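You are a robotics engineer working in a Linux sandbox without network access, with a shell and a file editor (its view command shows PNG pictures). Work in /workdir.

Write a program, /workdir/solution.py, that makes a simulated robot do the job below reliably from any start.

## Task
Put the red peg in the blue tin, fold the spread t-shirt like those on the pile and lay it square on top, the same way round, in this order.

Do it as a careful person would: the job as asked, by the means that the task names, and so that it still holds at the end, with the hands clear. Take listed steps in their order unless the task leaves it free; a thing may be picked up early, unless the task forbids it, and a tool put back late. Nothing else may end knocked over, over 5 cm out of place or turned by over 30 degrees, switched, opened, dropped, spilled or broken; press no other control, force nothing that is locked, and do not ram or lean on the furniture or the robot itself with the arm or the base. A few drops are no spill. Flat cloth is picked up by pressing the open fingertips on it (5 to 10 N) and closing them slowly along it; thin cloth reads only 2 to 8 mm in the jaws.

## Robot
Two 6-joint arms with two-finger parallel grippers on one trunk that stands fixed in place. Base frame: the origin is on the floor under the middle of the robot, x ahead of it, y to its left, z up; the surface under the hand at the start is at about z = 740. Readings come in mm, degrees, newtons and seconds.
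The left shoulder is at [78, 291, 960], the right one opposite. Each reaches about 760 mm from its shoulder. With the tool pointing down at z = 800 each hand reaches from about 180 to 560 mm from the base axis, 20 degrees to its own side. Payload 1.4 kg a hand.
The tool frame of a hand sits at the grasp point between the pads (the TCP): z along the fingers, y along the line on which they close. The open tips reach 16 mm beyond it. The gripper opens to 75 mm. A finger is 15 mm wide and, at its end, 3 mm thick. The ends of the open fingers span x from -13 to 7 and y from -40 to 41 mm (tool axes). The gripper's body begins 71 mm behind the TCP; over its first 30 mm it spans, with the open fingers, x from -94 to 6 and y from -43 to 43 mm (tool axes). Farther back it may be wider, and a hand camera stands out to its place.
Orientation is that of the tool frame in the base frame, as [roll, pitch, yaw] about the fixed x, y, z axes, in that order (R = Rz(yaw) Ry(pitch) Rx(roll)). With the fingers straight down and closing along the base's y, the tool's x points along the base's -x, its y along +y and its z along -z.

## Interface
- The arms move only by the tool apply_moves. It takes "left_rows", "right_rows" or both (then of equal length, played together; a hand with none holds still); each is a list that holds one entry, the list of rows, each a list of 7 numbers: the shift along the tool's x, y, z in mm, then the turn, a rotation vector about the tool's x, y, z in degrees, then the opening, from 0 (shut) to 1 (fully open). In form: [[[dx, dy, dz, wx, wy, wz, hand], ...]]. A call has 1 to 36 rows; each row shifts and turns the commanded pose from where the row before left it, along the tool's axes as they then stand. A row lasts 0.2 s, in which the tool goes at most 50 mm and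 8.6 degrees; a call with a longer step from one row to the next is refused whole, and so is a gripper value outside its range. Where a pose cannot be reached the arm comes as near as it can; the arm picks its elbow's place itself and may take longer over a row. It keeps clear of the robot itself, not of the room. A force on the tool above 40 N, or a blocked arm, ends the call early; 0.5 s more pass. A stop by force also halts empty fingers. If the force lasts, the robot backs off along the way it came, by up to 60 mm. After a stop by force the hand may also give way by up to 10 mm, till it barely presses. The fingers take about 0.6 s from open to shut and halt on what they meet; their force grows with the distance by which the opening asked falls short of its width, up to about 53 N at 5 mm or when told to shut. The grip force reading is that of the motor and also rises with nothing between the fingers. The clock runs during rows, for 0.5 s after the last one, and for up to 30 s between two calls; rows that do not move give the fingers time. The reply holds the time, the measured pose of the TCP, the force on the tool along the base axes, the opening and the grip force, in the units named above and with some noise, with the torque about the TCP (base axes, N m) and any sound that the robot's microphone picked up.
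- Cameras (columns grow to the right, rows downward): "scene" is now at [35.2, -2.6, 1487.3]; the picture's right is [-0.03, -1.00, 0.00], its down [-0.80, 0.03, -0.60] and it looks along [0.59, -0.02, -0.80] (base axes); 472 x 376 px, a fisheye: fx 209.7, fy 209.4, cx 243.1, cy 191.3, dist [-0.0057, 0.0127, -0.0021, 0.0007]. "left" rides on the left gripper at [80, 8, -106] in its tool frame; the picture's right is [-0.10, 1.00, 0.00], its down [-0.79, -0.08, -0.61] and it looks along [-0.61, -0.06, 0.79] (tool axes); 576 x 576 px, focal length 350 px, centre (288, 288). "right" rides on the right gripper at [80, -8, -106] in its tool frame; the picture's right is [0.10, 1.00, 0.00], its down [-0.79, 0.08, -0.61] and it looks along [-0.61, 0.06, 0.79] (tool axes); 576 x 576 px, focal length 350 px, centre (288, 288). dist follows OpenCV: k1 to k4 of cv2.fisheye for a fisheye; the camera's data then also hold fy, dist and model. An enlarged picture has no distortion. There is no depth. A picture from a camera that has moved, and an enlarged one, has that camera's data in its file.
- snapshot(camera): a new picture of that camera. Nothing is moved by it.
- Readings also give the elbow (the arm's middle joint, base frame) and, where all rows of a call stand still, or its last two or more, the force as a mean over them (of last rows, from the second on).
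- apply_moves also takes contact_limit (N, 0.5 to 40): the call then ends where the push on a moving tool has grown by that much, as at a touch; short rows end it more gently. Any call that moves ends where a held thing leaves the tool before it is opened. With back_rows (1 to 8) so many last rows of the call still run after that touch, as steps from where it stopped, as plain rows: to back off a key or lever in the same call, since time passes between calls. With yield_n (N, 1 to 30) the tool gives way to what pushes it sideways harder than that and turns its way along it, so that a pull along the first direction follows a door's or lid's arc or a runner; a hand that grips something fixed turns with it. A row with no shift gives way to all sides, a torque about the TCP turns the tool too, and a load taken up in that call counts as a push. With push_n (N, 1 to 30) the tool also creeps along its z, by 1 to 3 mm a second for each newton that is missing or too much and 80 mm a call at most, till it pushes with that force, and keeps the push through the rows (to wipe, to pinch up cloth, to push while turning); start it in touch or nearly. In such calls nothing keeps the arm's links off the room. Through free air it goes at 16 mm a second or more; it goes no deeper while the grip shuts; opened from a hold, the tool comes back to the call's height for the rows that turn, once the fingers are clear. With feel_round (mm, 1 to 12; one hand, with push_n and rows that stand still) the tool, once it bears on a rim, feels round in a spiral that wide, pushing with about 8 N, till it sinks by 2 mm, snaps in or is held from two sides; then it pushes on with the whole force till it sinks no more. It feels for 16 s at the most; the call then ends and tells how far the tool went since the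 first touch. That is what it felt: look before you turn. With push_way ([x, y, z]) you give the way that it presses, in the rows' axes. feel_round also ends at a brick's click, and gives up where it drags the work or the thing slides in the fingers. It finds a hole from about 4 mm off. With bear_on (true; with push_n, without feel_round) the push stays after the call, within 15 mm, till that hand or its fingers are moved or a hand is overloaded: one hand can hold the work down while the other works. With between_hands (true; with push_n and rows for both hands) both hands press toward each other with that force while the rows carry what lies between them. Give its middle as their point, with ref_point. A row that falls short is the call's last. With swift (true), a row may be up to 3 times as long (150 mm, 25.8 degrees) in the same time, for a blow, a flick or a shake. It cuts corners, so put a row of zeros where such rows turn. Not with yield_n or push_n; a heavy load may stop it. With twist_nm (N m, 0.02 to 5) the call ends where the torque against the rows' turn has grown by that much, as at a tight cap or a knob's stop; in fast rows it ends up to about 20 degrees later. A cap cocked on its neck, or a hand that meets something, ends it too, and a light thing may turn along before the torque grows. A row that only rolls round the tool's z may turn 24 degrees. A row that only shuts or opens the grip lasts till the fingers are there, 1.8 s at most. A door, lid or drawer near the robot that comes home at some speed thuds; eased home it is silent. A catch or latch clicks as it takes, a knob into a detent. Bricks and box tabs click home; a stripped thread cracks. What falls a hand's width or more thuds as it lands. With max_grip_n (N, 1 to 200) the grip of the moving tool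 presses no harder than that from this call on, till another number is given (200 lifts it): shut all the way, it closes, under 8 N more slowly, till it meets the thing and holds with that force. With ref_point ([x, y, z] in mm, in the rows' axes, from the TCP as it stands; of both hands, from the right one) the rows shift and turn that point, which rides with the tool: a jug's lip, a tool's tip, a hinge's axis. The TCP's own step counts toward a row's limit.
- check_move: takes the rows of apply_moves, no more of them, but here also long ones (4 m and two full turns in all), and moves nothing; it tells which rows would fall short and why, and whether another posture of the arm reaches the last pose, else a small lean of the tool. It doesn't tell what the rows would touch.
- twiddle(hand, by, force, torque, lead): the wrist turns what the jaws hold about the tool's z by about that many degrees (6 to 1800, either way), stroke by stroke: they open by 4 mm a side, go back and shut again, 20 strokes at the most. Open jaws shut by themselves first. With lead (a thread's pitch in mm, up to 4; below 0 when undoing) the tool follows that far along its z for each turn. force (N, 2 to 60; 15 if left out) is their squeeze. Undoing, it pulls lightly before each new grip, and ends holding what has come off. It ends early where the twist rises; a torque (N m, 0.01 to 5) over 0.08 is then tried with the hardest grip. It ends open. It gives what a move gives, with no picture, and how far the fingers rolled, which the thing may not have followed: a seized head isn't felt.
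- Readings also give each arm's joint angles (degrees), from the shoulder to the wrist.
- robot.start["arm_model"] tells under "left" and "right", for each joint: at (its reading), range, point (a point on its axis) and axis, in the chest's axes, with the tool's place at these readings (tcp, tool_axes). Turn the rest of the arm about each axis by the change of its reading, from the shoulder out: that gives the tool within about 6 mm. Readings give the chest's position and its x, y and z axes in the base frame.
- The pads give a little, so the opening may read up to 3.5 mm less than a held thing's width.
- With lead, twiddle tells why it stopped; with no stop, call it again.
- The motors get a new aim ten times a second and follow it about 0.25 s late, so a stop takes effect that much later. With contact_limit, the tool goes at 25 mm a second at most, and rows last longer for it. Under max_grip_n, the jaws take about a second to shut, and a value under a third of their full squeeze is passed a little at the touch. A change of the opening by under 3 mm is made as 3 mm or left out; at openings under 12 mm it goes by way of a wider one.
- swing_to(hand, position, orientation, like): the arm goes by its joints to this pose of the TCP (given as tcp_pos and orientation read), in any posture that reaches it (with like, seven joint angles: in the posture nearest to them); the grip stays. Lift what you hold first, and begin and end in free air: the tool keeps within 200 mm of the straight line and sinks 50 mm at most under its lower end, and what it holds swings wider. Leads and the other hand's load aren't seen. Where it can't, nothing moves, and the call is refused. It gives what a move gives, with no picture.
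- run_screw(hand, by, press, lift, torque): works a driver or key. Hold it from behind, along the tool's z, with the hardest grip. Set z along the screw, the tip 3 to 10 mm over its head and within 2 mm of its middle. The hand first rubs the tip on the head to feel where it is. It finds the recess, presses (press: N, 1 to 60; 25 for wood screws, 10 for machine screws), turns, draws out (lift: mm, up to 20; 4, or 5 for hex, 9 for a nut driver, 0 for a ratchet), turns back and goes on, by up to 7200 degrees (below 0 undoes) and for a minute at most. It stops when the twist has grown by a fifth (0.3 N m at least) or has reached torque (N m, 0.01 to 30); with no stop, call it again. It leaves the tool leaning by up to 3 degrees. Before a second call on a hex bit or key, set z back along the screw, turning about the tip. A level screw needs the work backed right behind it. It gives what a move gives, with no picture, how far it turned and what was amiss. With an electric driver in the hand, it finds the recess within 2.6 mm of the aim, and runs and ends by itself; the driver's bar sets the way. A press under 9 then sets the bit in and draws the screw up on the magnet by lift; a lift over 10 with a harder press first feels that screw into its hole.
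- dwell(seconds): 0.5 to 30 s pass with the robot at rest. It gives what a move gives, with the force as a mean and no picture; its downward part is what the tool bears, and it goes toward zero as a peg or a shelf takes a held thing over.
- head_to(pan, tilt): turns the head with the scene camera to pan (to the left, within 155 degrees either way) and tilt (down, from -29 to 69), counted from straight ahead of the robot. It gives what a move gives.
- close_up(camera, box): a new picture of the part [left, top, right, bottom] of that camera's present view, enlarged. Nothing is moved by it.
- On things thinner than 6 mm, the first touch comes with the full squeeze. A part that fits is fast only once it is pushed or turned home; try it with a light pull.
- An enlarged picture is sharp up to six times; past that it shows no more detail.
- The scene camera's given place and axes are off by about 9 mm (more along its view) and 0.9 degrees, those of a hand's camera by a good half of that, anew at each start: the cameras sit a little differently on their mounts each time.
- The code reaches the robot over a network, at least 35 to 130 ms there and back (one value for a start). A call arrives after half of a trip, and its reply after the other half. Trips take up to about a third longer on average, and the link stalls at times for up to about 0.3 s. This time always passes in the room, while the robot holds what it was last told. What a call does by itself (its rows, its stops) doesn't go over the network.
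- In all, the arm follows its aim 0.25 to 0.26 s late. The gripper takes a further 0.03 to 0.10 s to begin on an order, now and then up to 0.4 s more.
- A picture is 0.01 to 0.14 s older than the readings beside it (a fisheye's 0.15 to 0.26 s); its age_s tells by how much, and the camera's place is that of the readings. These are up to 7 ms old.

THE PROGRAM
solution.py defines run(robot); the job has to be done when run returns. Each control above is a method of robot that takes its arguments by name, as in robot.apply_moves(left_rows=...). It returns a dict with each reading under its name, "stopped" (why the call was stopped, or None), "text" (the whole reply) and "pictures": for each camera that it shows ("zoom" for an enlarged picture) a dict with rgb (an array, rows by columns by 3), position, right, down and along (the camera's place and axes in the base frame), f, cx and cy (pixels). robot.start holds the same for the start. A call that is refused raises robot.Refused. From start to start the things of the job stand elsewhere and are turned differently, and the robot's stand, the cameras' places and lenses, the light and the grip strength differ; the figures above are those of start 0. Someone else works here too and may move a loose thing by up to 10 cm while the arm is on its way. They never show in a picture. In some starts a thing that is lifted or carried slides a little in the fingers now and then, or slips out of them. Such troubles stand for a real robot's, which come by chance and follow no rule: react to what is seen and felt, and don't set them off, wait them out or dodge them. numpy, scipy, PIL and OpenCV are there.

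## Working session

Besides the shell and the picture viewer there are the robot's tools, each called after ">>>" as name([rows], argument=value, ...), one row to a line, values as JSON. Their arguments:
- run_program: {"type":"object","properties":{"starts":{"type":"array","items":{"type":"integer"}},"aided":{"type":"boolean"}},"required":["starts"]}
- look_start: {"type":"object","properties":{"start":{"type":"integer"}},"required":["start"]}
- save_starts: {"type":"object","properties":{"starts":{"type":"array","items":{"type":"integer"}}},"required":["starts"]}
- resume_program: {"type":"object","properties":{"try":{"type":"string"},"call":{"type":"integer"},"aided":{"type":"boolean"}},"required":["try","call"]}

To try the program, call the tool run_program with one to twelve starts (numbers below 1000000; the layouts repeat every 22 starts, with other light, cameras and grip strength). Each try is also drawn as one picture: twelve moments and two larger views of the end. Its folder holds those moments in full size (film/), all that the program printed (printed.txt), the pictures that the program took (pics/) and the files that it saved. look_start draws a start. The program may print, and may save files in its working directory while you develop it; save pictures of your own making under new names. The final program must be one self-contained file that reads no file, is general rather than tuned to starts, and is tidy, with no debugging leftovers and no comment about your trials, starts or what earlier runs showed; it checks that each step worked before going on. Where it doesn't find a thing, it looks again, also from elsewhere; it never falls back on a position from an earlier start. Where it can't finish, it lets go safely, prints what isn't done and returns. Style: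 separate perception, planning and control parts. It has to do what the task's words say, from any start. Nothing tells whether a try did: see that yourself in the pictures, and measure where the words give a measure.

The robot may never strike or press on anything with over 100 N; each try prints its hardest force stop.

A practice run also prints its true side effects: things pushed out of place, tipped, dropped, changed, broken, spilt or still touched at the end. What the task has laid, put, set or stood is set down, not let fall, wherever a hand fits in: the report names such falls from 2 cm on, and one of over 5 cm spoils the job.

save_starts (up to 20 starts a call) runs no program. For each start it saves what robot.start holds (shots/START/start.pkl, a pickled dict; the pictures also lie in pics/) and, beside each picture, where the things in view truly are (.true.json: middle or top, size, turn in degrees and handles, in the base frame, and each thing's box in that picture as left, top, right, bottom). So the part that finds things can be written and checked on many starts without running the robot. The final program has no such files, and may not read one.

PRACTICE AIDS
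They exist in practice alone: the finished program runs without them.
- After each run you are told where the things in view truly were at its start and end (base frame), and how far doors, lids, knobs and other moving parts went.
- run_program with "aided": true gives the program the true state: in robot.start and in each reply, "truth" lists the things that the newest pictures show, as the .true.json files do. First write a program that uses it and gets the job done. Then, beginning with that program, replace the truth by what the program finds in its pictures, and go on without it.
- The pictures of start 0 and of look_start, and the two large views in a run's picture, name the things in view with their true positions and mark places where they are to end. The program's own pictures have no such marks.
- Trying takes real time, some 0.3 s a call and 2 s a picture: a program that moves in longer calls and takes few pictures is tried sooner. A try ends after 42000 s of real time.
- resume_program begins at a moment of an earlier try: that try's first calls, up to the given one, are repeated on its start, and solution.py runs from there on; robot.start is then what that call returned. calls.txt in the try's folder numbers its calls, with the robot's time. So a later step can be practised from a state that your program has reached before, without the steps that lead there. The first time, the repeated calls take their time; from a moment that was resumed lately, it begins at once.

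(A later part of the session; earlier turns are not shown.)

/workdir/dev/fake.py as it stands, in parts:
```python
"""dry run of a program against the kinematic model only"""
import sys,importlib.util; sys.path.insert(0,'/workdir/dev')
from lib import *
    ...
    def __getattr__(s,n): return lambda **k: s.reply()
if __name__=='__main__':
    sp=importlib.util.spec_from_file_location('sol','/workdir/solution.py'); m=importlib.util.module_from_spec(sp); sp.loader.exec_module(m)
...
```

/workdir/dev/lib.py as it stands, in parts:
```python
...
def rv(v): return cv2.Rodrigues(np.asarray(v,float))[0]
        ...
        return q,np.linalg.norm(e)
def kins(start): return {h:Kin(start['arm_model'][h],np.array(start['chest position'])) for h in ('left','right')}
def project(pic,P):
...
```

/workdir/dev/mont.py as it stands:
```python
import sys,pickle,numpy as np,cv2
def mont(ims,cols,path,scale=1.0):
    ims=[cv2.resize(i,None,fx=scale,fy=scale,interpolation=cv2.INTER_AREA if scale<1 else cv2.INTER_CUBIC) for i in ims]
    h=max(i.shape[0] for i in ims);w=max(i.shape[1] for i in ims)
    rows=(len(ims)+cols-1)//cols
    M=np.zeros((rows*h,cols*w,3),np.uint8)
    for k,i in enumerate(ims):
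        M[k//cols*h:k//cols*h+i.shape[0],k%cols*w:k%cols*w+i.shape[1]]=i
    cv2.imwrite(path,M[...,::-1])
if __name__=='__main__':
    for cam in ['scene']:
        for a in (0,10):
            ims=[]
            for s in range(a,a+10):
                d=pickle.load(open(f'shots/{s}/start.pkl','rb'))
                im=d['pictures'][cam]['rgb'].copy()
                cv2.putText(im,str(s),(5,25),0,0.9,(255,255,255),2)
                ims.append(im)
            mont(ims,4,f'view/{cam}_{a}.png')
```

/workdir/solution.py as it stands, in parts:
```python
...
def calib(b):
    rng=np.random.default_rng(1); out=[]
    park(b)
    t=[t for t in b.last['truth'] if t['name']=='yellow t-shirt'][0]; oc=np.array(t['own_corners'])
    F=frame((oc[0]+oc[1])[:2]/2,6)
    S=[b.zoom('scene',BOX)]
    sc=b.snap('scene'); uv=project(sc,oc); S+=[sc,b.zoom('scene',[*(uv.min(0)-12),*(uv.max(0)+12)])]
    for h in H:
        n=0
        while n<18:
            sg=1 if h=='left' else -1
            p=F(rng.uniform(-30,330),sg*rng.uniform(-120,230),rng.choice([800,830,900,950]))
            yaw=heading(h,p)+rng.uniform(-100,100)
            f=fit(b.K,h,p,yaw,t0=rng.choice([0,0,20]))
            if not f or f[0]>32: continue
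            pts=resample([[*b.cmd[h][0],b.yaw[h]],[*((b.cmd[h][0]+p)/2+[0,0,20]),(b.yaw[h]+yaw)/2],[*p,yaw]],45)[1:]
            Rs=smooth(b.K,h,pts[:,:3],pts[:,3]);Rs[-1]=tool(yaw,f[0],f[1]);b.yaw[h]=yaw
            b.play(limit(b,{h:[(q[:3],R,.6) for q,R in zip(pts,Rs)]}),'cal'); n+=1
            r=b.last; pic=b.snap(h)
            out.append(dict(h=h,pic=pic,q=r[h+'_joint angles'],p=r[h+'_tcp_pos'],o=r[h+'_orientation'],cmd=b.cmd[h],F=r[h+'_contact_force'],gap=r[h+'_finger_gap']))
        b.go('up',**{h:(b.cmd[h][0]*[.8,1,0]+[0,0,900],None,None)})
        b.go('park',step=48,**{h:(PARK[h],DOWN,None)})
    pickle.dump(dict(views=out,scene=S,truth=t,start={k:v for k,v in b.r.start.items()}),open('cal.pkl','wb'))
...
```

View /workdir/view/m.png

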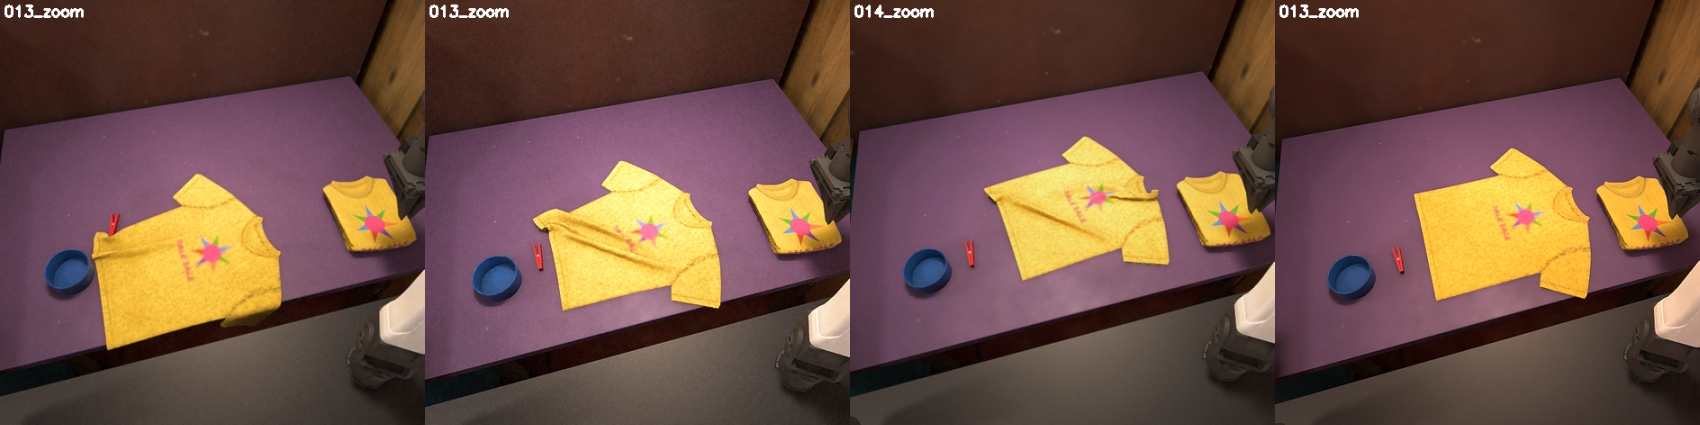

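```bash
cd /workdir; cat > dev/cal1.py <<'E'
import sys; sys.path.insert(0,'/workdir/dev')
from lib import *
from scipy.optimize import least_squares
from scipy import ndimage as ndi
def masks(rgb):
    a=cv2.GaussianBlur(rgb.astype('f4'),(0,0),1.0);R,G,B=a[...,0],a[...,1],a[...,2]
    y=(G-B)/(G+B+20)
    cloth=(y>.15)&(G>.5*R)&(R>35)
    table=(y<-.02)&(R>G*1.15)&(B>.6*R)&(R>25)
    return cloth,table,y
def edges(rgb,n=250):
    c,t,y=masks(rgb)
    c=cv2.morphologyEx(c.astype('u1'),cv2.MORPH_OPEN,np.ones((5,5)))
    t=cv2.morphologyEx(t.astype('u1'),cv2.MORPH_OPEN,np.ones((5,5)))
    e=(c>0)&(cv2.erode(c,np.ones((3,3)))==0)&(cv2.dilate(t,np.ones((7,7)))>0)
    v,u=np.nonzero(e);k=np.linspace(0,len(u)-1,min(n,len(u))).astype(int)
    return np.c_[u[k],v[k]]+.5
def axes(p): 
    u,_,v=np.linalg.svd(np.c_[p['right'],p['down'],p['along']]); return u@v
def rays(p,uv): return np.c_[(uv-[p['cx'],p['cy']])/p['f'],np.ones(len(uv))]
def hit(o,C,r,z=742.5):
    d=r@C.T; return (o+d*((z-o[2])/np.minimum(d[:,2],-.05))[:,None])[:,:2]
def sdf(poly):
    m=np.zeros((1000,1400),'u1');cv2.fillPoly(m,[np.round(np.c_[poly[:,1]+800,poly[:,0]]*16).astype('i4')],1,shift=4)
    d=ndi.gaussian_filter(ndi.distance_transform_edt(1-m)-ndi.distance_transform_edt(m),1)
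    return lambda P: ndi.map_coordinates(d,[P[:,0],P[:,1]+800],order=1,mode='nearest')
def outline(p):
    c=masks(p['rgb'])[0].astype('u1');n,l,st,_=cv2.connectedComponentsWithStats(c)
    k=l[p['rgb'].shape[0]*6//10,p['rgb'].shape[1]//2]
    return max(cv2.findContours((l==k).astype('u1'),cv2.RETR_EXTERNAL,cv2.CHAIN_APPROX_NONE)[0],key=len)[:,0]+.5
if __name__=='__main__':
  for s in (1,2,3,4):
    D=pickle.load(open(f'/workdir/runs/006_start{s}/cal.pkl','rb'))
    p=D['scene'][2];oc=np.array(D['truth']['own_corners'])[:,:2]
    P=hit(p['position'],axes(p),rays(p,outline(p)))
    u=np.array([np.cos(.1047),np.sin(.1047)]);v=np.array([-u[1],u[0]])
    c=[P[np.argmax(P@d)] for d in(-u+v,-u-v,-v+.45*u,v+.45*u)]
    print('scene err',(np.array(c)-oc).ravel())
    A=cv2.estimateAffine2D(np.array(c),oc,method=cv2.LMEDS)[0] if 0 else np.linalg.lstsq(np.c_[c,np.ones(4)],oc,rcond=None)[0].T
    P=P@A[:,:2].T+A[:,2];f=sdf(P);print(' resid',(np.array(c)@A[:,:2].T+A[:,2]-oc).ravel())
    for w in D['views']:
        pic=w['pic'];r=rays(pic,edges(pic['rgb']));C=axes(pic);o=pic['position'];tcp=np.array(w['p'])
        if len(r)<100: w['x']=None;continue
        def res(x,sc): 
            R=rv(np.radians(x[3:]));return np.r_[f(hit(tcp+x[:3]+R@(o-tcp),R@C,r))/sc,x[:3]/15,x[3:]/5]
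        x=np.zeros(6)
        for sc in (20,6,2): x=least_squares(res,x,args=(sc,),loss='cauchy',diff_step=None,x_scale=[5,5,5,1,1,1]).x
        e=res(x,1)[:-6];w['x']=x;w['inl']=np.mean(np.abs(e)<2);w['r']=r[np.abs(e)<3]
        if s==1: print(w['h'][0],np.array(w['p']).round(),x,'inl %.2f'%w['inl'],len(r))
    D['P']=P
    pickle.dump(D,open(f'/workdir/dev/cal{s}.pkl','wb'))
E
python3 dev/cal1.py
```

```text
scene err [  1.8  -0.    4.5  -2.7   1.9 -10.3  -1.7   9.7]
 resid [-0.1 -3.6  0.1  3.6 -0.1 -2.3  0.1  2.3]
l [399.  14. 805.] [  -0.     0.3 -168.9    0.1   -0.2   -0. ] inl 1.00 250
l [ 347. -174.  837.] [  -0.  -306.7 -165.1   -0.2   -0.1    0. ] inl 1.00 250
l [343. -52. 808.] [ -9.8  -9.6 -27.3  11.9  -5.4   7.2] inl 0.63 250
l [ 288. -191.  948.] [   0.1 -291.6 -279.2   -0.1    0.    -0. ] inl 1.00 250
l [269.  19. 823.] [-54.  -41.9 -56.9 119.7  -8.7  -1. ] inl 0.99 250
l [448. -43. 839.] [  21.9  132.  -199.7    0.7    1.1   79.8] inl 1.00 250
l [ 249. -152.  937.] [ -25.4 -120.9 -235.9   81.6   -2.2   -3.8] inl 0.81 250
l [456. -17. 815.] [-12.3  11.5  19.7   7.3   0.5   5.3] inl 0.61 250
l [272. -30. 788.] [  64.7  -48.2 -107.9   -5.6   -2.6   -2.3] inl 0.41 250
l [293. -44. 820.] [   0.9  -34.3 -184.6    1.1    0.3   -0.8] inl 1.00 250
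l [529.  -1. 959.] [ 193.9 -354.8 -211.1   64.1  -16.3   57.7] inl 0.44 250
l [507.  30. 951.] [-0.5  1.7  1.4 -0.4  3.5  3.3] inl 0.65 250
l [459.  12. 936.] [ -0.6   1.4 -15.4   0.9   0.7   2.6] inl 0.80 250
l [ 374. -205.  805.] [   0.  -258.6 -145.6   -0.2    0.1   -0. ] inl 1.00 250
l [ 269. -111.  934.] [  49.6 -120.6  -69.    42.7   16.7    8.1] inl 0.47 250
l [309. -46. 783.] [-49.8   7.3 -23.8  14.8 -24.9  23.9] inl 0.58 250
l [ 373. -175.  838.] [   0.  -306.2 -155.7   -0.2   -0.1    0.1] inl 1.00 250
l [426. -14. 890.] [-66.4 -35.3 -37.   13.   -8.1   8.2] inl 0.30 250
r [ 390. -207.  801.] [  -6.6  -96.6 -122.9   10.9  -16.2   67.9] inl 0.50 250
r [ 346. -193.  896.] [ 4.2 -2.2 -7.3 -1.8  0.4 -1.4] inl 0.82 250
r [ 604. -325.  812.] [ 57.5 -19.2 -83.6   4.9  67.3  -8.7] inl 0.48 250
r [ 468. -390.  941.] [ 178.7   -0.3 -276.     0.     0.     0. ] inl 1.00 250
r [ 271. -268.  900.] [  33.1    1.4 -264.1   -0.4    1.2   -0.9] inl 1.00 250
r [ 436. -350.  953.] [ 0.9  8.2 -0.8 -1.3  0.9 -0.4] inl 0.62 250
r [ 412. -141.  790.] [ 87.8  35.8 -28.7 -11.2   8.4  11.9] inl 0.45 250
r [ 365. -377.  941.] [ 3.3  7.2 -2.4 -1.1  1.7 -0.2] inl 0.63 250
r [ 310. -224.  947.] [-82.4 196.  -81.6 -54.  -27.4  -7. ] inl 0.57 250
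r [ 397. -419.  803.] [  -0.    79.8 -166.7   -0.5   -0.2   -0.4] inl 1.00 250
r [ 422. -188.  806.] [   8.9  130.8 -111.6  -25.3   34.    43.3] inl 0.34 250
r [ 328. -433.  897.] [  32.4   -1.3 -232.5    0.1    0.7   -0.6] inl 1.00 250
r [ 472. -205.  836.] [11.5 -3.6 -6.1 -1.4  0.8 -0.8] inl 0.75 250
r [ 247. -269.  903.] [ 139.7  -86.2 -179.9    3.1  -19.3   23.4] inl 0.23 250
r [ 512. -225.  906.] [ 9.5  3.9  2.  -3.2  2.3 -0.5] inl 0.67 250
r [ 237. -207.  829.] [  1.4  -8.6 -10.7  -2.7   2.3   0.1] inl 0.74 250
r [ 541. -272.  788.] [109.4  55.1   8.6 -22.6  51.2 -31.1] inl 0.27 250
r [ 379. -349.  825.] [ 243.4   -6.4 -156.7    7.4  -18.     0.3] inl 0.58 250
scene err [ -4.3  -6.8  -5.1   3.2 -18.9  -2.8 -23.9  -4.2]
 resid [ 1.5 -3.2 -1.5  3.2  1.  -2.1 -1.   2.1]
scene err [ -0.3  -5.1  -3.3   2.9 -14.8  -8.2 -13.1  -3.8]
 resid [ 0.7 -3.9 -0.7  3.9  0.4 -2.5 -0.4  2.5]
scene err [ 4.2 -2.8  4.1  2.3 -2.5 -7.3 -3.5  0.6]
 resid [ 0.3 -3.6 -0.3  3.6  0.2 -2.3 -0.2  2.3]
```

```bash
cd /workdir; cat > /tmp/v.py <<'E'
import sys; sys.path.insert(0,'dev')
from cal1 import *
from mont import mont
D=pickle.load(open(f'/workdir/runs/006_start1/cal.pkl','rb'))
ims=[]
p=D['scene'][2];im=p['rgb'].copy()
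for u,v in outline(p)[::4]: im[int(v),int(u)]=(0,0,255)
ims.append(im)
for k in (0,1,4,11,19,21,23):
    im=D['views'][k]['pic']['rgb'].copy()
    for u,v in edges(im): cv2.circle(im,(int(u),int(v)),2,(0,255,255),-1)
    ims.append(im)
mont(ims,4,'view/m.png',.7)
E
python3 /tmp/v.py
```

```text
(no output)
```

View /workdir/view/m.png

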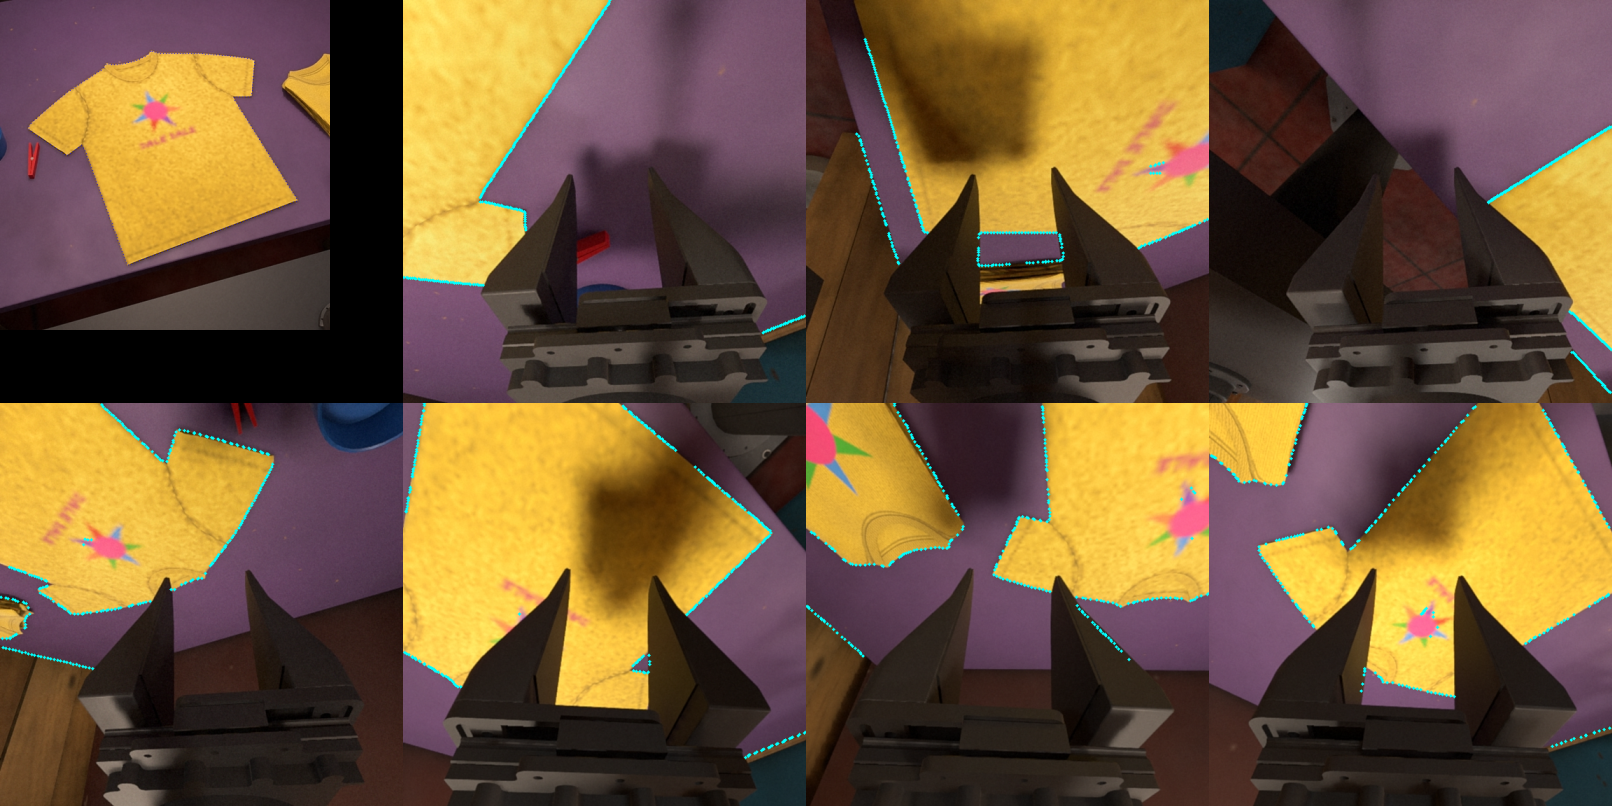

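```bash
cd /workdir; cat > dev/cal2.py <<'E'
import sys; sys.path.insert(0,'/workdir/dev')
from cal1 import *
def edges2(rgb,n=120):
    c,t,y=masks(rgb)
    a=cv2.GaussianBlur(rgb.astype('f4'),(0,0),2.0)
    strong=(y>.25)&(a[...,1]>.6*a[...,0])&(a[...,0]>90)
    t=cv2.morphologyEx(t.astype('u1'),cv2.MORPH_OPEN,np.ones((5,5)))
    c=c.astype('u1')
    e=(c>0)&(cv2.erode(c,np.ones((3,3)))==0)&(cv2.dilate(t,np.ones((7,7)))>0)&(cv2.dilate(cv2.erode(strong.astype('u1'),np.ones((5,5))),np.ones((11,11)))>0)
    v,u=np.nonzero(e);k=np.linspace(0,len(u)-1,min(n,len(u))).astype(int)
    return np.c_[u[k],v[k]]+.5
def prep(s):
    D=pickle.load(open(f'/workdir/runs/006_start{s}/cal.pkl','rb'));K=kins(D['start'])
    p=D['scene'][2];D['P']=hit(p['position'],axes(p),rays(p,outline(p)));D['f']=sdf(D['P']);D['K']=K
    V=[]
    for w in D['views']:
        pic=w['pic'];r=rays(pic,edges2(pic['rgb']));C=axes(pic);o=pic['position']
        r=r[np.abs(D['f'](hit(o,C,r)))<55]
        if len(r)<30: continue
        q=np.array(w['q'])[[0,1,3,4,5,6]];k=K[w['h']];p0,R0,P,A=k.fk(q,True)
        qc=k.ik(*w['cmd'],q,margin=0)[0]
        # gravity torque of point masses
        M=[((P[1]+P[2])/2,1.3,1),((P[2]+P[3])/2,1.,2),(P[4],.45,3),(P[5]+R0[:,2]*40,1.,5)]
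        tau=np.array([sum(np.cross(c-P[j],[0,0,-9.81*m])@A[j]/1000 for c,m,l in M if l>=j) for j in range(6)])
        V.append(dict(h=w['h'],r=r,q=q,o=R0.T@(o-p0),C=R0.T@C,tau=tau,lag=qc-q,p=p0,R=R0))
    D['V']=V;return D
def solve(D,V,model,verbose=False):
    p=D['scene'][2];so,sC=p['position'],axes(p);f=D['f']
    sig=np.r_[[6]*3,[.6]*3]
    for h in H: sig=np.r_[sig,[1,1,1,2.5,2.5,2.5],[3]*3,[.35]*3,np.array([1e-4,.15,.2,.8,.8,1e-4])*(1 if 'c' in model else 1e-4),np.ones(6)*(.5 if 'b' in model else 1e-4)]
    def pose(x,v):
        a=x[6:30] if v['h']=='left' else x[30:]
        return D['K'][v['h']].fk(v['q']+a[:6]+a[12:18]*v['tau']+a[18:]*np.tanh(v['lag']/.2)),a
    def toscene(x,P):
        d=(np.c_[P,np.full(len(P),742.5)]-so-x[:3])@rv(np.radians(x[3:6]))
        return (so+d*((742.5-so[2])/d[:,2])[:,None])[:,:2]
    def res1(x,v):
        (t,R),a=pose(x,v);o=t+R@(v['o']+a[6:9]);P=hit(o,R@rv(np.radians(a[9:12]))@v['C'],v['r'])
        return f(toscene(x,P))/(.5+np.linalg.norm(np.c_[P,np.full(len(P),742.5)]-o,axis=1)**2/(o[2]-742)/600)
    def res(x,V=V): return np.concatenate([res1(x,v) for v in V])
    x=np.zeros(len(sig))
    for sc in (20,20,10,10,5,5,3,2,2,2,2):
        e=res(x);J=np.zeros((len(e),len(x)))
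        for i in np.nonzero(sig>1e-3)[0]:
            y=x.copy();y[i]+=sig[i]*.02;J[:,i]=(res(y)-e)/.02
        w=1/(1+(e/sc)**2)/sc**2/4
        x=x-sig*np.linalg.solve(J.T@(J*w[:,None])+np.eye(len(x)),J.T@(w*e)+x/sig)
    return x,res1,pose,toscene
if __name__=='__main__':
  for s in (1,2,3,4):
    D=prep(s);V=D['V'];oc=np.array(D['truth']['own_corners'])[:,:2]
    for model in ('','c','b','cb'):
        x,res1,pose,ts=solve(D,V,model)
        e=[np.median(np.abs(res1(x,v))) for v in V]
        print(s,model,'med %.2f worst %.2f'%(np.median(e),max(e)),'truth corners off outline',D['f'](ts(x,oc)))
        if model in('cb',):
            np.set_printoptions(precision=2)
            print('  scene',x[:6]);print('  L',x[6:30]);print('  R',x[30:])
            for h in H: print('  tcp err',h,np.mean([pose(x,v)[0][0]-v['p'] for v in V if v['h']==h],0),np.std([pose(x,v)[0][0]-v['p'] for v in V if v['h']==h],0))
            np.set_printoptions(precision=1)
E
time python3 dev/cal2.py
```

```text
1  med 1.45 worst 9.83 truth corners off outline [-0.8  0.2 19.3 16.9]
1 c med 1.57 worst 11.46 truth corners off outline [ 0.8 -2.  17.3 16.7]
1 b med 1.23 worst 6.52 truth corners off outline [-0.1 -2.7 11.5 12.4]
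1 cb med 1.03 worst 5.22 truth corners off outline [-0.  -1.8 14.8 13.4]
  scene [ 0.43 -4.22 -6.78 -0.01  0.88  0.07]
  L [-0.87 -0.57  1.93  2.18 -1.87  3.46 -0.34 -1.12 -1.06  0.73 -0.2   0.08  0.    0.06 -0.13  0.82 -0.18  0.   -0.06 -0.22  0.1  -0.22  0.08 -0.51]
  R [ 0.7   0.5  -0.28  2.69  1.23  0.27 -4.56 -4.39  3.72 -0.07 -0.35  0.11  0.    0.06 -0.07  1.67  0.11  0.   -0.11 -0.23  0.09 -0.14  0.11 -0.72]
  tcp err left [-10.53  13.81  -7.66] [3.19 4.49 3.21]
  tcp err right [-12.21  -0.04  -2.82] [2.81 3.9  3.04]
2  med 1.36 worst 4.81 truth corners off outline [ 7.6 -2.4  1.3  9. ]
2 c med 1.39 worst 3.84 truth corners off outline [ 8.7 -2.5  1.7 10.3]
2 b med 1.13 worst 4.72 truth corners off outline [10.5  1.  -4.5  5.5]
2 cb med 0.97 worst 2.55 truth corners off outline [10.7 -0.3 -3.2  6.2]
  scene [ 9.74 -2.43 20.67  0.49  0.24 -1.03]
  L [ 0.64  0.35  1.94 -3.2  -1.56 -0.5   3.51  0.98 -7.11  0.61 -0.45  0.16  0.    0.07 -0.57  1.16 -0.11  0.   -0.09 -0.02  0.15 -0.15  0.13 -0.56]
  R [-1.29 -0.55  0.48 -1.32 -0.49  1.76  6.57 -0.86 -5.16 -0.04 -0.18  0.    0.    0.05  0.02  0.85  0.28  0.   -0.15  0.07  0.04 -0.28  0.03 -0.6 ]
  tcp err left [  1.64 -15.28  -3.33] [3.93 1.77 2.86]
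  tcp err right [ 1.52 -5.22 -2.14] [2.39 1.8  1.17]
3  med 1.16 worst 6.79 truth corners off outline [-4.1  2.6  6.7  0.9]
3 c med 0.89 worst 6.87 truth corners off outline [-4.7  3.9  7.5  0.8]
3 b med 0.77 worst 7.26 truth corners off outline [-2.8  2.4  2.  -1. ]
3 cb med 0.71 worst 6.97 truth corners off outline [-3.4  3.3  2.8 -1.7]
  scene [-0.08  0.88 18.2   0.19  0.47  1.04]
  L [-0.09 -1.33  0.63  1.13  2.16  0.17  1.73  2.07  2.77  0.07  0.21  0.07  0.    0.07 -0.02  0.56 -0.18  0.   -0.23 -0.09  0.04 -0.09 -0.14 -0.23]
  R [ 1.46  0.76 -0.92  0.89  1.79  2.58  1.26 -1.5  -0.13 -0.17 -0.13  0.07  0.   -0.   -0.05  0.82  0.17  0.   -0.08 -0.15 -0.07 -0.11 -0.05 -0.28]
  tcp err left [0.07 9.75 1.49] [3.11 1.31 2.04]
  tcp err right [-0.85  4.4   0.59] [1.88 2.07 1.61]
4  med 1.25 worst 11.12 truth corners off outline [-6.6  6.6 13.7  2.8]
4 c med 1.30 worst 10.27 truth corners off outline [-6.1  6.5 14.2  3.7]
4 b med 1.17 worst 8.44 truth corners off outline [-5.1  6.9 11.3 -0.5]
4 cb med 0.93 worst 7.26 truth corners off outline [-4.5  7.1 10.8 -1.4]
  scene [ 1.62 -2.64 14.93  0.45  1.05  0.96]
  L [-0.78 -0.51  2.67 -0.21  0.53 -0.34  7.72  3.86 -5.78 -0.42 -0.52 -0.02  0.   -0.   -0.12  1.1  -0.37  0.   -0.17 -0.07  0.07 -0.12  0.06 -0.61]
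  R [ 1.23 -1.07  1.43 -1.46  0.22  1.87  0.39 -2.07 -3.98  0.45 -0.59  0.08  0.    0.06 -0.05  1.03  0.18  0.   -0.06  0.02  0.11 -0.07  0.09 -0.63]
  tcp err left [-0.77 13.47 -5.62] [3.28 1.89 1.41]
  tcp err right [-2.46  8.23 -2.03] [2.77 2.59 0.43]
real	1m8.714s
user	1m7.749s
sys	0m0.588s
```

```bash
cd /workdir; ls; ls runs dev; cat dev/lib.py; cat solution.py
```

```text
dev
pics
runs
shots
solution.py
start0
view
dev:
__pycache__
cal1.pkl
cal1.py
cal2.pkl
cal2.py
cal3.pkl
cal4.pkl
fake.py
lib.py
mont.py
show.py

runs:
002_start1
003_start0
004_start0
005_start0
005_start22
005_start44
006_start0
006_start1
006_start110
006_start2
006_start22
006_start3
006_start4
006_start44
006_start66
006_start88
import os, time, pickle, numpy as np, cv2
from scipy.spatial.transform import Rotation as Rot
np.set_printoptions(precision=1, suppress=True, linewidth=160)
TABLE=740.
def rv(v): return cv2.Rodrigues(np.asarray(v,float))[0]
def logR(R): return Rot.from_matrix(R).as_rotvec()
def Rz(a): return rv([0,0,np.radians(a)])
DOWN=np.diag([-1.,1,-1])
def tool(yaw=0,tilt=0,toward=0):
    """fingers down, rolled by yaw; then fingers leaned by tilt toward the heading 'toward'"""
    a=np.radians(toward)
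    return rv(np.radians(tilt)*np.array([np.sin(a),-np.cos(a),0]))@Rz(yaw)@DOWN
class Kin:
    def __init__(s,m,chest):
        k=[0,1,3,4,5,6]
        s.q0=np.array(m['at'])[k]; s.rng=np.array(m['range'])[k]
        s.pt=np.array(m['point'])[k]+chest; s.ax=np.array(m['axis'])[k]; s.ax/=np.linalg.norm(s.ax,axis=1)[:,None]
        s.p0=np.array(m['tcp'])+chest
        u,_,v=np.linalg.svd(np.array(m['tool_axes']).T); s.R0=u@v
    def fk(s,q,full=False):
        R=np.eye(3);t=np.zeros(3);P=[];A=[]
        for i in range(6):
            P.append(R@s.pt[i]+t);A.append(R@s.ax[i])
            r=rv(s.ax[i]*np.radians(q[i]-s.q0[i]))
            t=t+R@(s.pt[i]-r@s.pt[i]);R=R@r
        p=R@s.p0+t;R=R@s.R0
        return (p,R,np.array(P),np.array(A)) if full else (p,R)
    def ik(s,p,R,q=None,margin=2):
        q=s.q0.copy() if q is None else np.array(q,float)
        for it in range(60):
            p1,R1,P,A=s.fk(q,True)
            e=np.r_[p-p1,200*cv2.Rodrigues(R@R1.T)[0].ravel()]
            if np.linalg.norm(e)<.05: break
            J=np.r_[np.cross(A,p1-P).T,200*A.T]
            d=np.degrees(np.linalg.solve(J.T@J+30*np.eye(6),J.T@e))
            d*=min(1,20/np.abs(d).max())
            q=np.clip(q+d,s.rng[:,0]+margin,s.rng[:,1]-margin)
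        return q,np.linalg.norm(e)
def kins(start): return {h:Kin(start['arm_model'][h],np.array(start['chest position'])) for h in ('left','right')}
def project(pic,P):
    P=np.asarray(P,float)-pic['position']
    x,y,z=P@pic['right'],P@pic['down'],P@pic['along']
    if pic.get('model')=='fisheye':
        r=np.hypot(x,y)+1e-9;th=np.arctan2(r,z);k=pic['dist']
        d=th*(1+k[0]*th**2+k[1]*th**4+k[2]*th**6+k[3]*th**8)/r
        return np.stack([pic['f']*x*d+pic['cx'],pic['fy']*y*d+pic['cy']],-1)
    return np.stack([pic['f']*x/z+pic['cx'],pic['f']*y/z+pic['cy']],-1)
def ortho(pic,x0=100,x1=900,y0=-800,y1=500,z=TABLE,res=1.):
    X,Y=np.meshgrid(np.arange(x1,x0,-res),np.arange(y1,y0,-res),indexing='ij')
    uv=project(pic,np.stack([X,Y,np.full_like(X,z)],-1)).astype(np.float32)
    return cv2.remap(pic['rgb'],uv[...,0],uv[...,1],cv2.INTER_LINEAR)
def loadpic(path):
    import json
    d=json.load(open(path+'.json'))
    d={k:(np.array(v) if isinstance(v,list) else v) for k,v in d.items()}
    d['rgb']=cv2.imread(path+'.png')[...,::-1].copy()
    return d

H=('left','right')
class Bot:
    def __init__(s,robot):
        s.r=robot; s.last=robot.start
        s.cmd={h:s.pose(h) for h in H}; s.g={h:min(1,s.last[h+'_finger_gap']/75) for h in H}
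        s.n=0; s.t0=time.time()
        s.K=kins(pickle.load(open('/workdir/shots/0/start.pkl','rb')))
    def pose(s,h): return np.array(s.last[h+'_tcp_pos']), Rot.from_euler('xyz',s.last[h+'_orientation'],degrees=True).as_matrix()
    def sync(s,h): s.cmd[h]=s.pose(h)
    def call(s,name,**k):
        r=getattr(s.r,name)(**k); s.n+=1
        if 'left_tcp_pos' in r: s.last=r
        return r
    def say(s,tag,hs=H):
        if tag=="cal" and not s.last["stopped"]: return
        r=s.last
        for h in hs:
            p,R=s.pose(h)
            print(f"[{s.n}] {tag} t={r['clock']} w={time.time()-s.t0:.0f} {h[0]} p={p} d={p-s.cmd[h][0]} dR={np.degrees(logR(R@s.cmd[h][1].T))} F={r[h+'_contact_force']} gap={r[h+'_finger_gap']} gf={r[h+'_grip_force']}", r['stopped'] or '',flush=True)
        ex=[l for l in r['text'].split('\n') if l and not l.startswith(("left_",'left_','right_','clock','chest','head pan','left joints allow','right joints allow'))]
        if ex and not r['stopped']: print('    ',ex)
    def play(s,paths,tag='',**k):
        """paths: hand -> list of (p,R,g), one per row"""
        n=max(len(v) for v in paths.values())
        paths={h:list(v)+[v[-1]]*(n-len(v)) for h,v in paths.items()}
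        for a in range(0,n,36):
            kw={}
            for h,v in paths.items():
                p0,R0=s.cmd[h];rows=[]
                for p,R,g in v[a:a+36]:
                    rows.append([float(x) for x in (*(R0.T@(p-p0)),*np.degrees(logR(R0.T@R)),g)]);p0,R0=np.array(p,float),R
                kw[h+'_rows']=[rows]; s.cmd[h]=(p0,R0); s.g[h]=g
            r=s.call('apply_moves',**kw,**k)
            if r['stopped']: break
        s.say(tag,list(paths))
        return r
    def go(s,tag='',step=35,n=None,left=None,right=None,**k):
        """each goal: (p,R,g), None = keep"""
        G={h:v for h,v in (('left',left),('right',right)) if v is not None}
        m=1
        for h,(p,R,g) in list(G.items()):
            p=s.cmd[h][0] if p is None else np.array(p,float); R=s.cmd[h][1] if R is None else R; g=s.g[h] if g is None else g
            G[h]=(p,R,g)
            m=max(m,int(np.ceil(np.linalg.norm(p-s.cmd[h][0])/step)),int(np.ceil(np.degrees(np.linalg.norm(logR(s.cmd[h][1].T@R)))/8)))
        m=max(m,n or 1)
        P={}
        for h,(p,R,g) in G.items():
            p0,R0=s.cmd[h];w=logR(R0.T@R);g0=s.g[h]
            P[h]=[(p0+(p-p0)*t,R0@rv(w*t),g0+(g-g0)*t) for t in np.arange(1,m+1)/m]
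        return s.play(P,tag,**k)
    def snap(s,c): return s.call('snapshot',camera=c)['pictures'][c]
    def zoom(s,c,box): return s.call('close_up',camera=c,box=[int(b) for b in box])['pictures']['zoom']
    def shirt(s,r=None):
        r=r or s.last
        for t in r.get('truth',[]):
            if t['name']=='yellow t-shirt': print('    truth',{k:v for k,v in t.items() if k not in('name','corners')}); return t
BASE={'left':np.array([60.,300]),'right':np.array([60.,-300])}
def heading(h,p): d=np.asarray(p)[:2]-BASE[h]; return np.degrees(np.arctan2(d[1],d[0]))
def seed(h,p,yaw):
    a=heading(h,p); j6=(yaw-a+180)%360-180
    return [-a,25,85,70,90,j6] if h=='left' else [a,25,85,70,90,-j6]
def fit(K,h,p,yaw,toward=None,t0=0,margin=6):
    """least tilt that reaches"""
    tw=heading(h,p) if toward is None else toward
    for t in range(int(t0),91,2):
        q,e=K[h].ik(np.asarray(p,float),tool(yaw,t,tw),seed(h,p,yaw),margin=margin)
        if e<1 and q[2]>42: return t,tw,q
    return None
def across(h,p,yaw):
    """heading square to the closing line, away from the shoulder"""
    return yaw if np.cos(np.radians(yaw-heading(h,p)))>0 else yaw+180
def frame(o,a):
    c,s_=np.cos(np.radians(a)),np.sin(np.radians(a))
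    return lambda u,v,z=756: np.array([o[0]+c*u-s_*v,o[1]+s_*u+c*v,z])
def smooth(K,h,pts,yaws,t0=0,tw0=None,t1=None,tw1=None):
    """poses along points with a lean that keeps them in reach and changes gently"""
    L=[]
    for p,y in zip(pts,yaws):
        f=fit(K,h,p,y); assert f,(h,p,y); L.append(f[0])
    L=np.array(L,float);n=len(L);i=np.arange(n)
    L=np.max(L[None,:]-4*np.abs(i[:,None]-i[None,:]),1)
    return [tool(y,t,heading(h,p)) for p,y,t in zip(pts,yaws,L)]
def resample(P,step):
    P=np.array(P,float);d=np.r_[0,np.cumsum(np.linalg.norm(np.diff(P[:,:3],axis=0),axis=1))]
    t=np.linspace(0,d[-1],int(np.ceil(d[-1]/step))+1)
    return np.stack([np.interp(t,d,c) for c in P.T],1)
def limit(b,paths,mm=45,deg=8):
    """split rows that are too long"""
    out={h:[] for h in paths};prev={h:(*b.cmd[h],b.g[h]) for h in paths}
    for i in range(len(next(iter(paths.values())))):
        m=1
        for h,v in paths.items():
            m=max(m,int(np.ceil(np.linalg.norm(v[i][0]-prev[h][0])/mm)),int(np.ceil(np.degrees(np.linalg.norm(logR(prev[h][1].T@v[i][1])))/deg)))
        for h,v in paths.items():
            p0,R0,g0=prev[h];p,R,g=v[i];w=logR(R0.T@R)
            out[h]+=[(p0+(p-p0)*t,R0@rv(w*t),g0+(g-g0)*t) for t in np.arange(1,m+1)/m];prev[h]=v[i]
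    return out
def pinch(b,G,gap=.5,force=7,close=True,z=756):
    """G: hand -> (p,R)"""
    b.go('hover',**{h:(np.r_[p[:2],z+60],R,gap) for h,(p,R) in G.items()})
    T={h:np.r_[p[:2],z]-R[:,2]*14 for h,(p,R) in G.items()}
    b.go('low',step=25,**{h:(T[h]-np.r_[(b.pose(h)[0]-b.cmd[h][0])[:2],4],None,None) for h in G})
    b.go('press',n=6,push_n=force,**{h:(None,None,None) for h in G})
    if close: b.go('close',n=3,push_n=force,**{h:(None,None,0) for h in G})
    for h in G:
        p,R=b.cmd[h]; b.cmd[h]=(p+R[:,2]*((b.pose(h)[0]-p)@R[:,2]+force*1.4),R)
def lookat(cam_side,eye,target,up=(0,0,1)):
    """tool pose that puts the hand camera at eye looking at target, picture's up = tool side away from the fingers"""
    sg=1 if cam_side=='left' else -1
    C=np.array([[-.1*sg,1,0],[-.79,-.08*sg,-.61],[-.61,-.06*sg,.79]]).T
    u,_,v=np.linalg.svd(C);C=u@v
    a=np.array(target,float)-eye;a/=np.linalg.norm(a)
    d=-np.array(up,float);d-=a*(d@a);d/=np.linalg.norm(d)
    W=np.c_[np.cross(d,a),d,a]
    R=W@C.T
    return np.array(eye,float)-R@np.array([80,8*sg,-106.]),R
import sys; sys.path.insert(0,'/workdir/dev')
from lib import *
BOX=[130,90,350,280]
PARK={'left':[280,330,960],'right':[280,-480,960]}
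def park(b): b.go('park',step=48,**{h:(PARK[h],DOWN,None) for h in H})
def slide(b,A,Bp,c,T=12,shift=(0,0),force=3,yr=50):
    F=frame((270.5,-163.5),6); c0=F(*c)[:2]
    e=np.array(Bp,float)-A; e/=np.linalg.norm(e)
    P={}
    for h,uv,y0,sg in (('left',A,0,-1),('right',Bp,yr,1)):
        pts=[];ys=[]
        for t in np.linspace(0,1,17):
            w=np.array(uv)+sg*e*T/2*min(1,t*8)-c
            pts.append(frame(c0+np.array(shift)*t,6-96*t)(*w)); ys.append(y0-96*t)
        P[h]=list(zip(pts,smooth(b.K,h,pts,ys)))
    pinch(b,{h:P[h][0] for h in H},gap=.2,force=force,close=False)
    for a,c in ((1,9),(9,17)):
        off={h:(b.cmd[h][0]-P[h][a-1][0])*[0,0,1] for h in H}
        b.play(limit(b,{h:[(p+off[h],R,.2) for p,R in P[h][a:c]] for h in H}),'slide',push_n=force)
        b.zoom('scene',BOX)
    b.go('up',**{h:(b.cmd[h][0]+[-20,0,80],None,None) for h in H})
    park(b); b.zoom('scene',BOX); b.shirt()
def calib(b):
    rng=np.random.default_rng(1); out=[]
    park(b)
    t=[t for t in b.last['truth'] if t['name']=='yellow t-shirt'][0]; oc=np.array(t['own_corners'])
    F=frame((oc[0]+oc[1])[:2]/2,6)
    S=[b.zoom('scene',BOX)]
    sc=b.snap('scene'); uv=project(sc,oc); S+=[sc,b.zoom('scene',[*(uv.min(0)-12),*(uv.max(0)+12)])]
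    for h in H:
        n=0
        while n<18:
            sg=1 if h=='left' else -1
            p=F(rng.uniform(-30,330),sg*rng.uniform(-120,230),rng.choice([800,830,900,950]))
            yaw=heading(h,p)+rng.uniform(-100,100)
            f=fit(b.K,h,p,yaw,t0=rng.choice([0,0,20]))
            if not f or f[0]>32: continue
            pts=resample([[*b.cmd[h][0],b.yaw[h]],[*((b.cmd[h][0]+p)/2+[0,0,20]),(b.yaw[h]+yaw)/2],[*p,yaw]],45)[1:]
            Rs=smooth(b.K,h,pts[:,:3],pts[:,3]);Rs[-1]=tool(yaw,f[0],f[1]);b.yaw[h]=yaw
            b.play(limit(b,{h:[(q[:3],R,.6) for q,R in zip(pts,Rs)]}),'cal'); n+=1
            r=b.last; pic=b.snap(h)
            out.append(dict(h=h,pic=pic,q=r[h+'_joint angles'],p=r[h+'_tcp_pos'],o=r[h+'_orientation'],cmd=b.cmd[h],F=r[h+'_contact_force'],gap=r[h+'_finger_gap']))
        b.go('up',**{h:(b.cmd[h][0]*[.8,1,0]+[0,0,900],None,None)})
        b.go('park',step=48,**{h:(PARK[h],DOWN,None)})
    pickle.dump(dict(views=out,scene=S,truth=t,start={k:v for k,v in b.r.start.items()}),open('cal.pkl','wb'))
def run(robot):
    b=Bot(robot); b.yaw={h:0 for h in H}
    b.call('head_to',pan=-15,tilt=58)
    s=int(os.getcwd().split('start')[-1])
    if s==0: slide(b,(25,50),(380,-20),(230,0))
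    elif s==22: slide(b,(25,50),(330,-140),(230,100))
    elif s==44: slide(b,(25,50),(330,-140),(230,30))
    elif s==66: slide(b,(25,80),(390,0),(230,-50),shift=(-50,0))
    elif s==88: slide(b,(25,120),(340,-140),(200,0))
    elif s==110: slide(b,(25,50),(380,-20),(230,0),T=30)
    else: calib(b)
```

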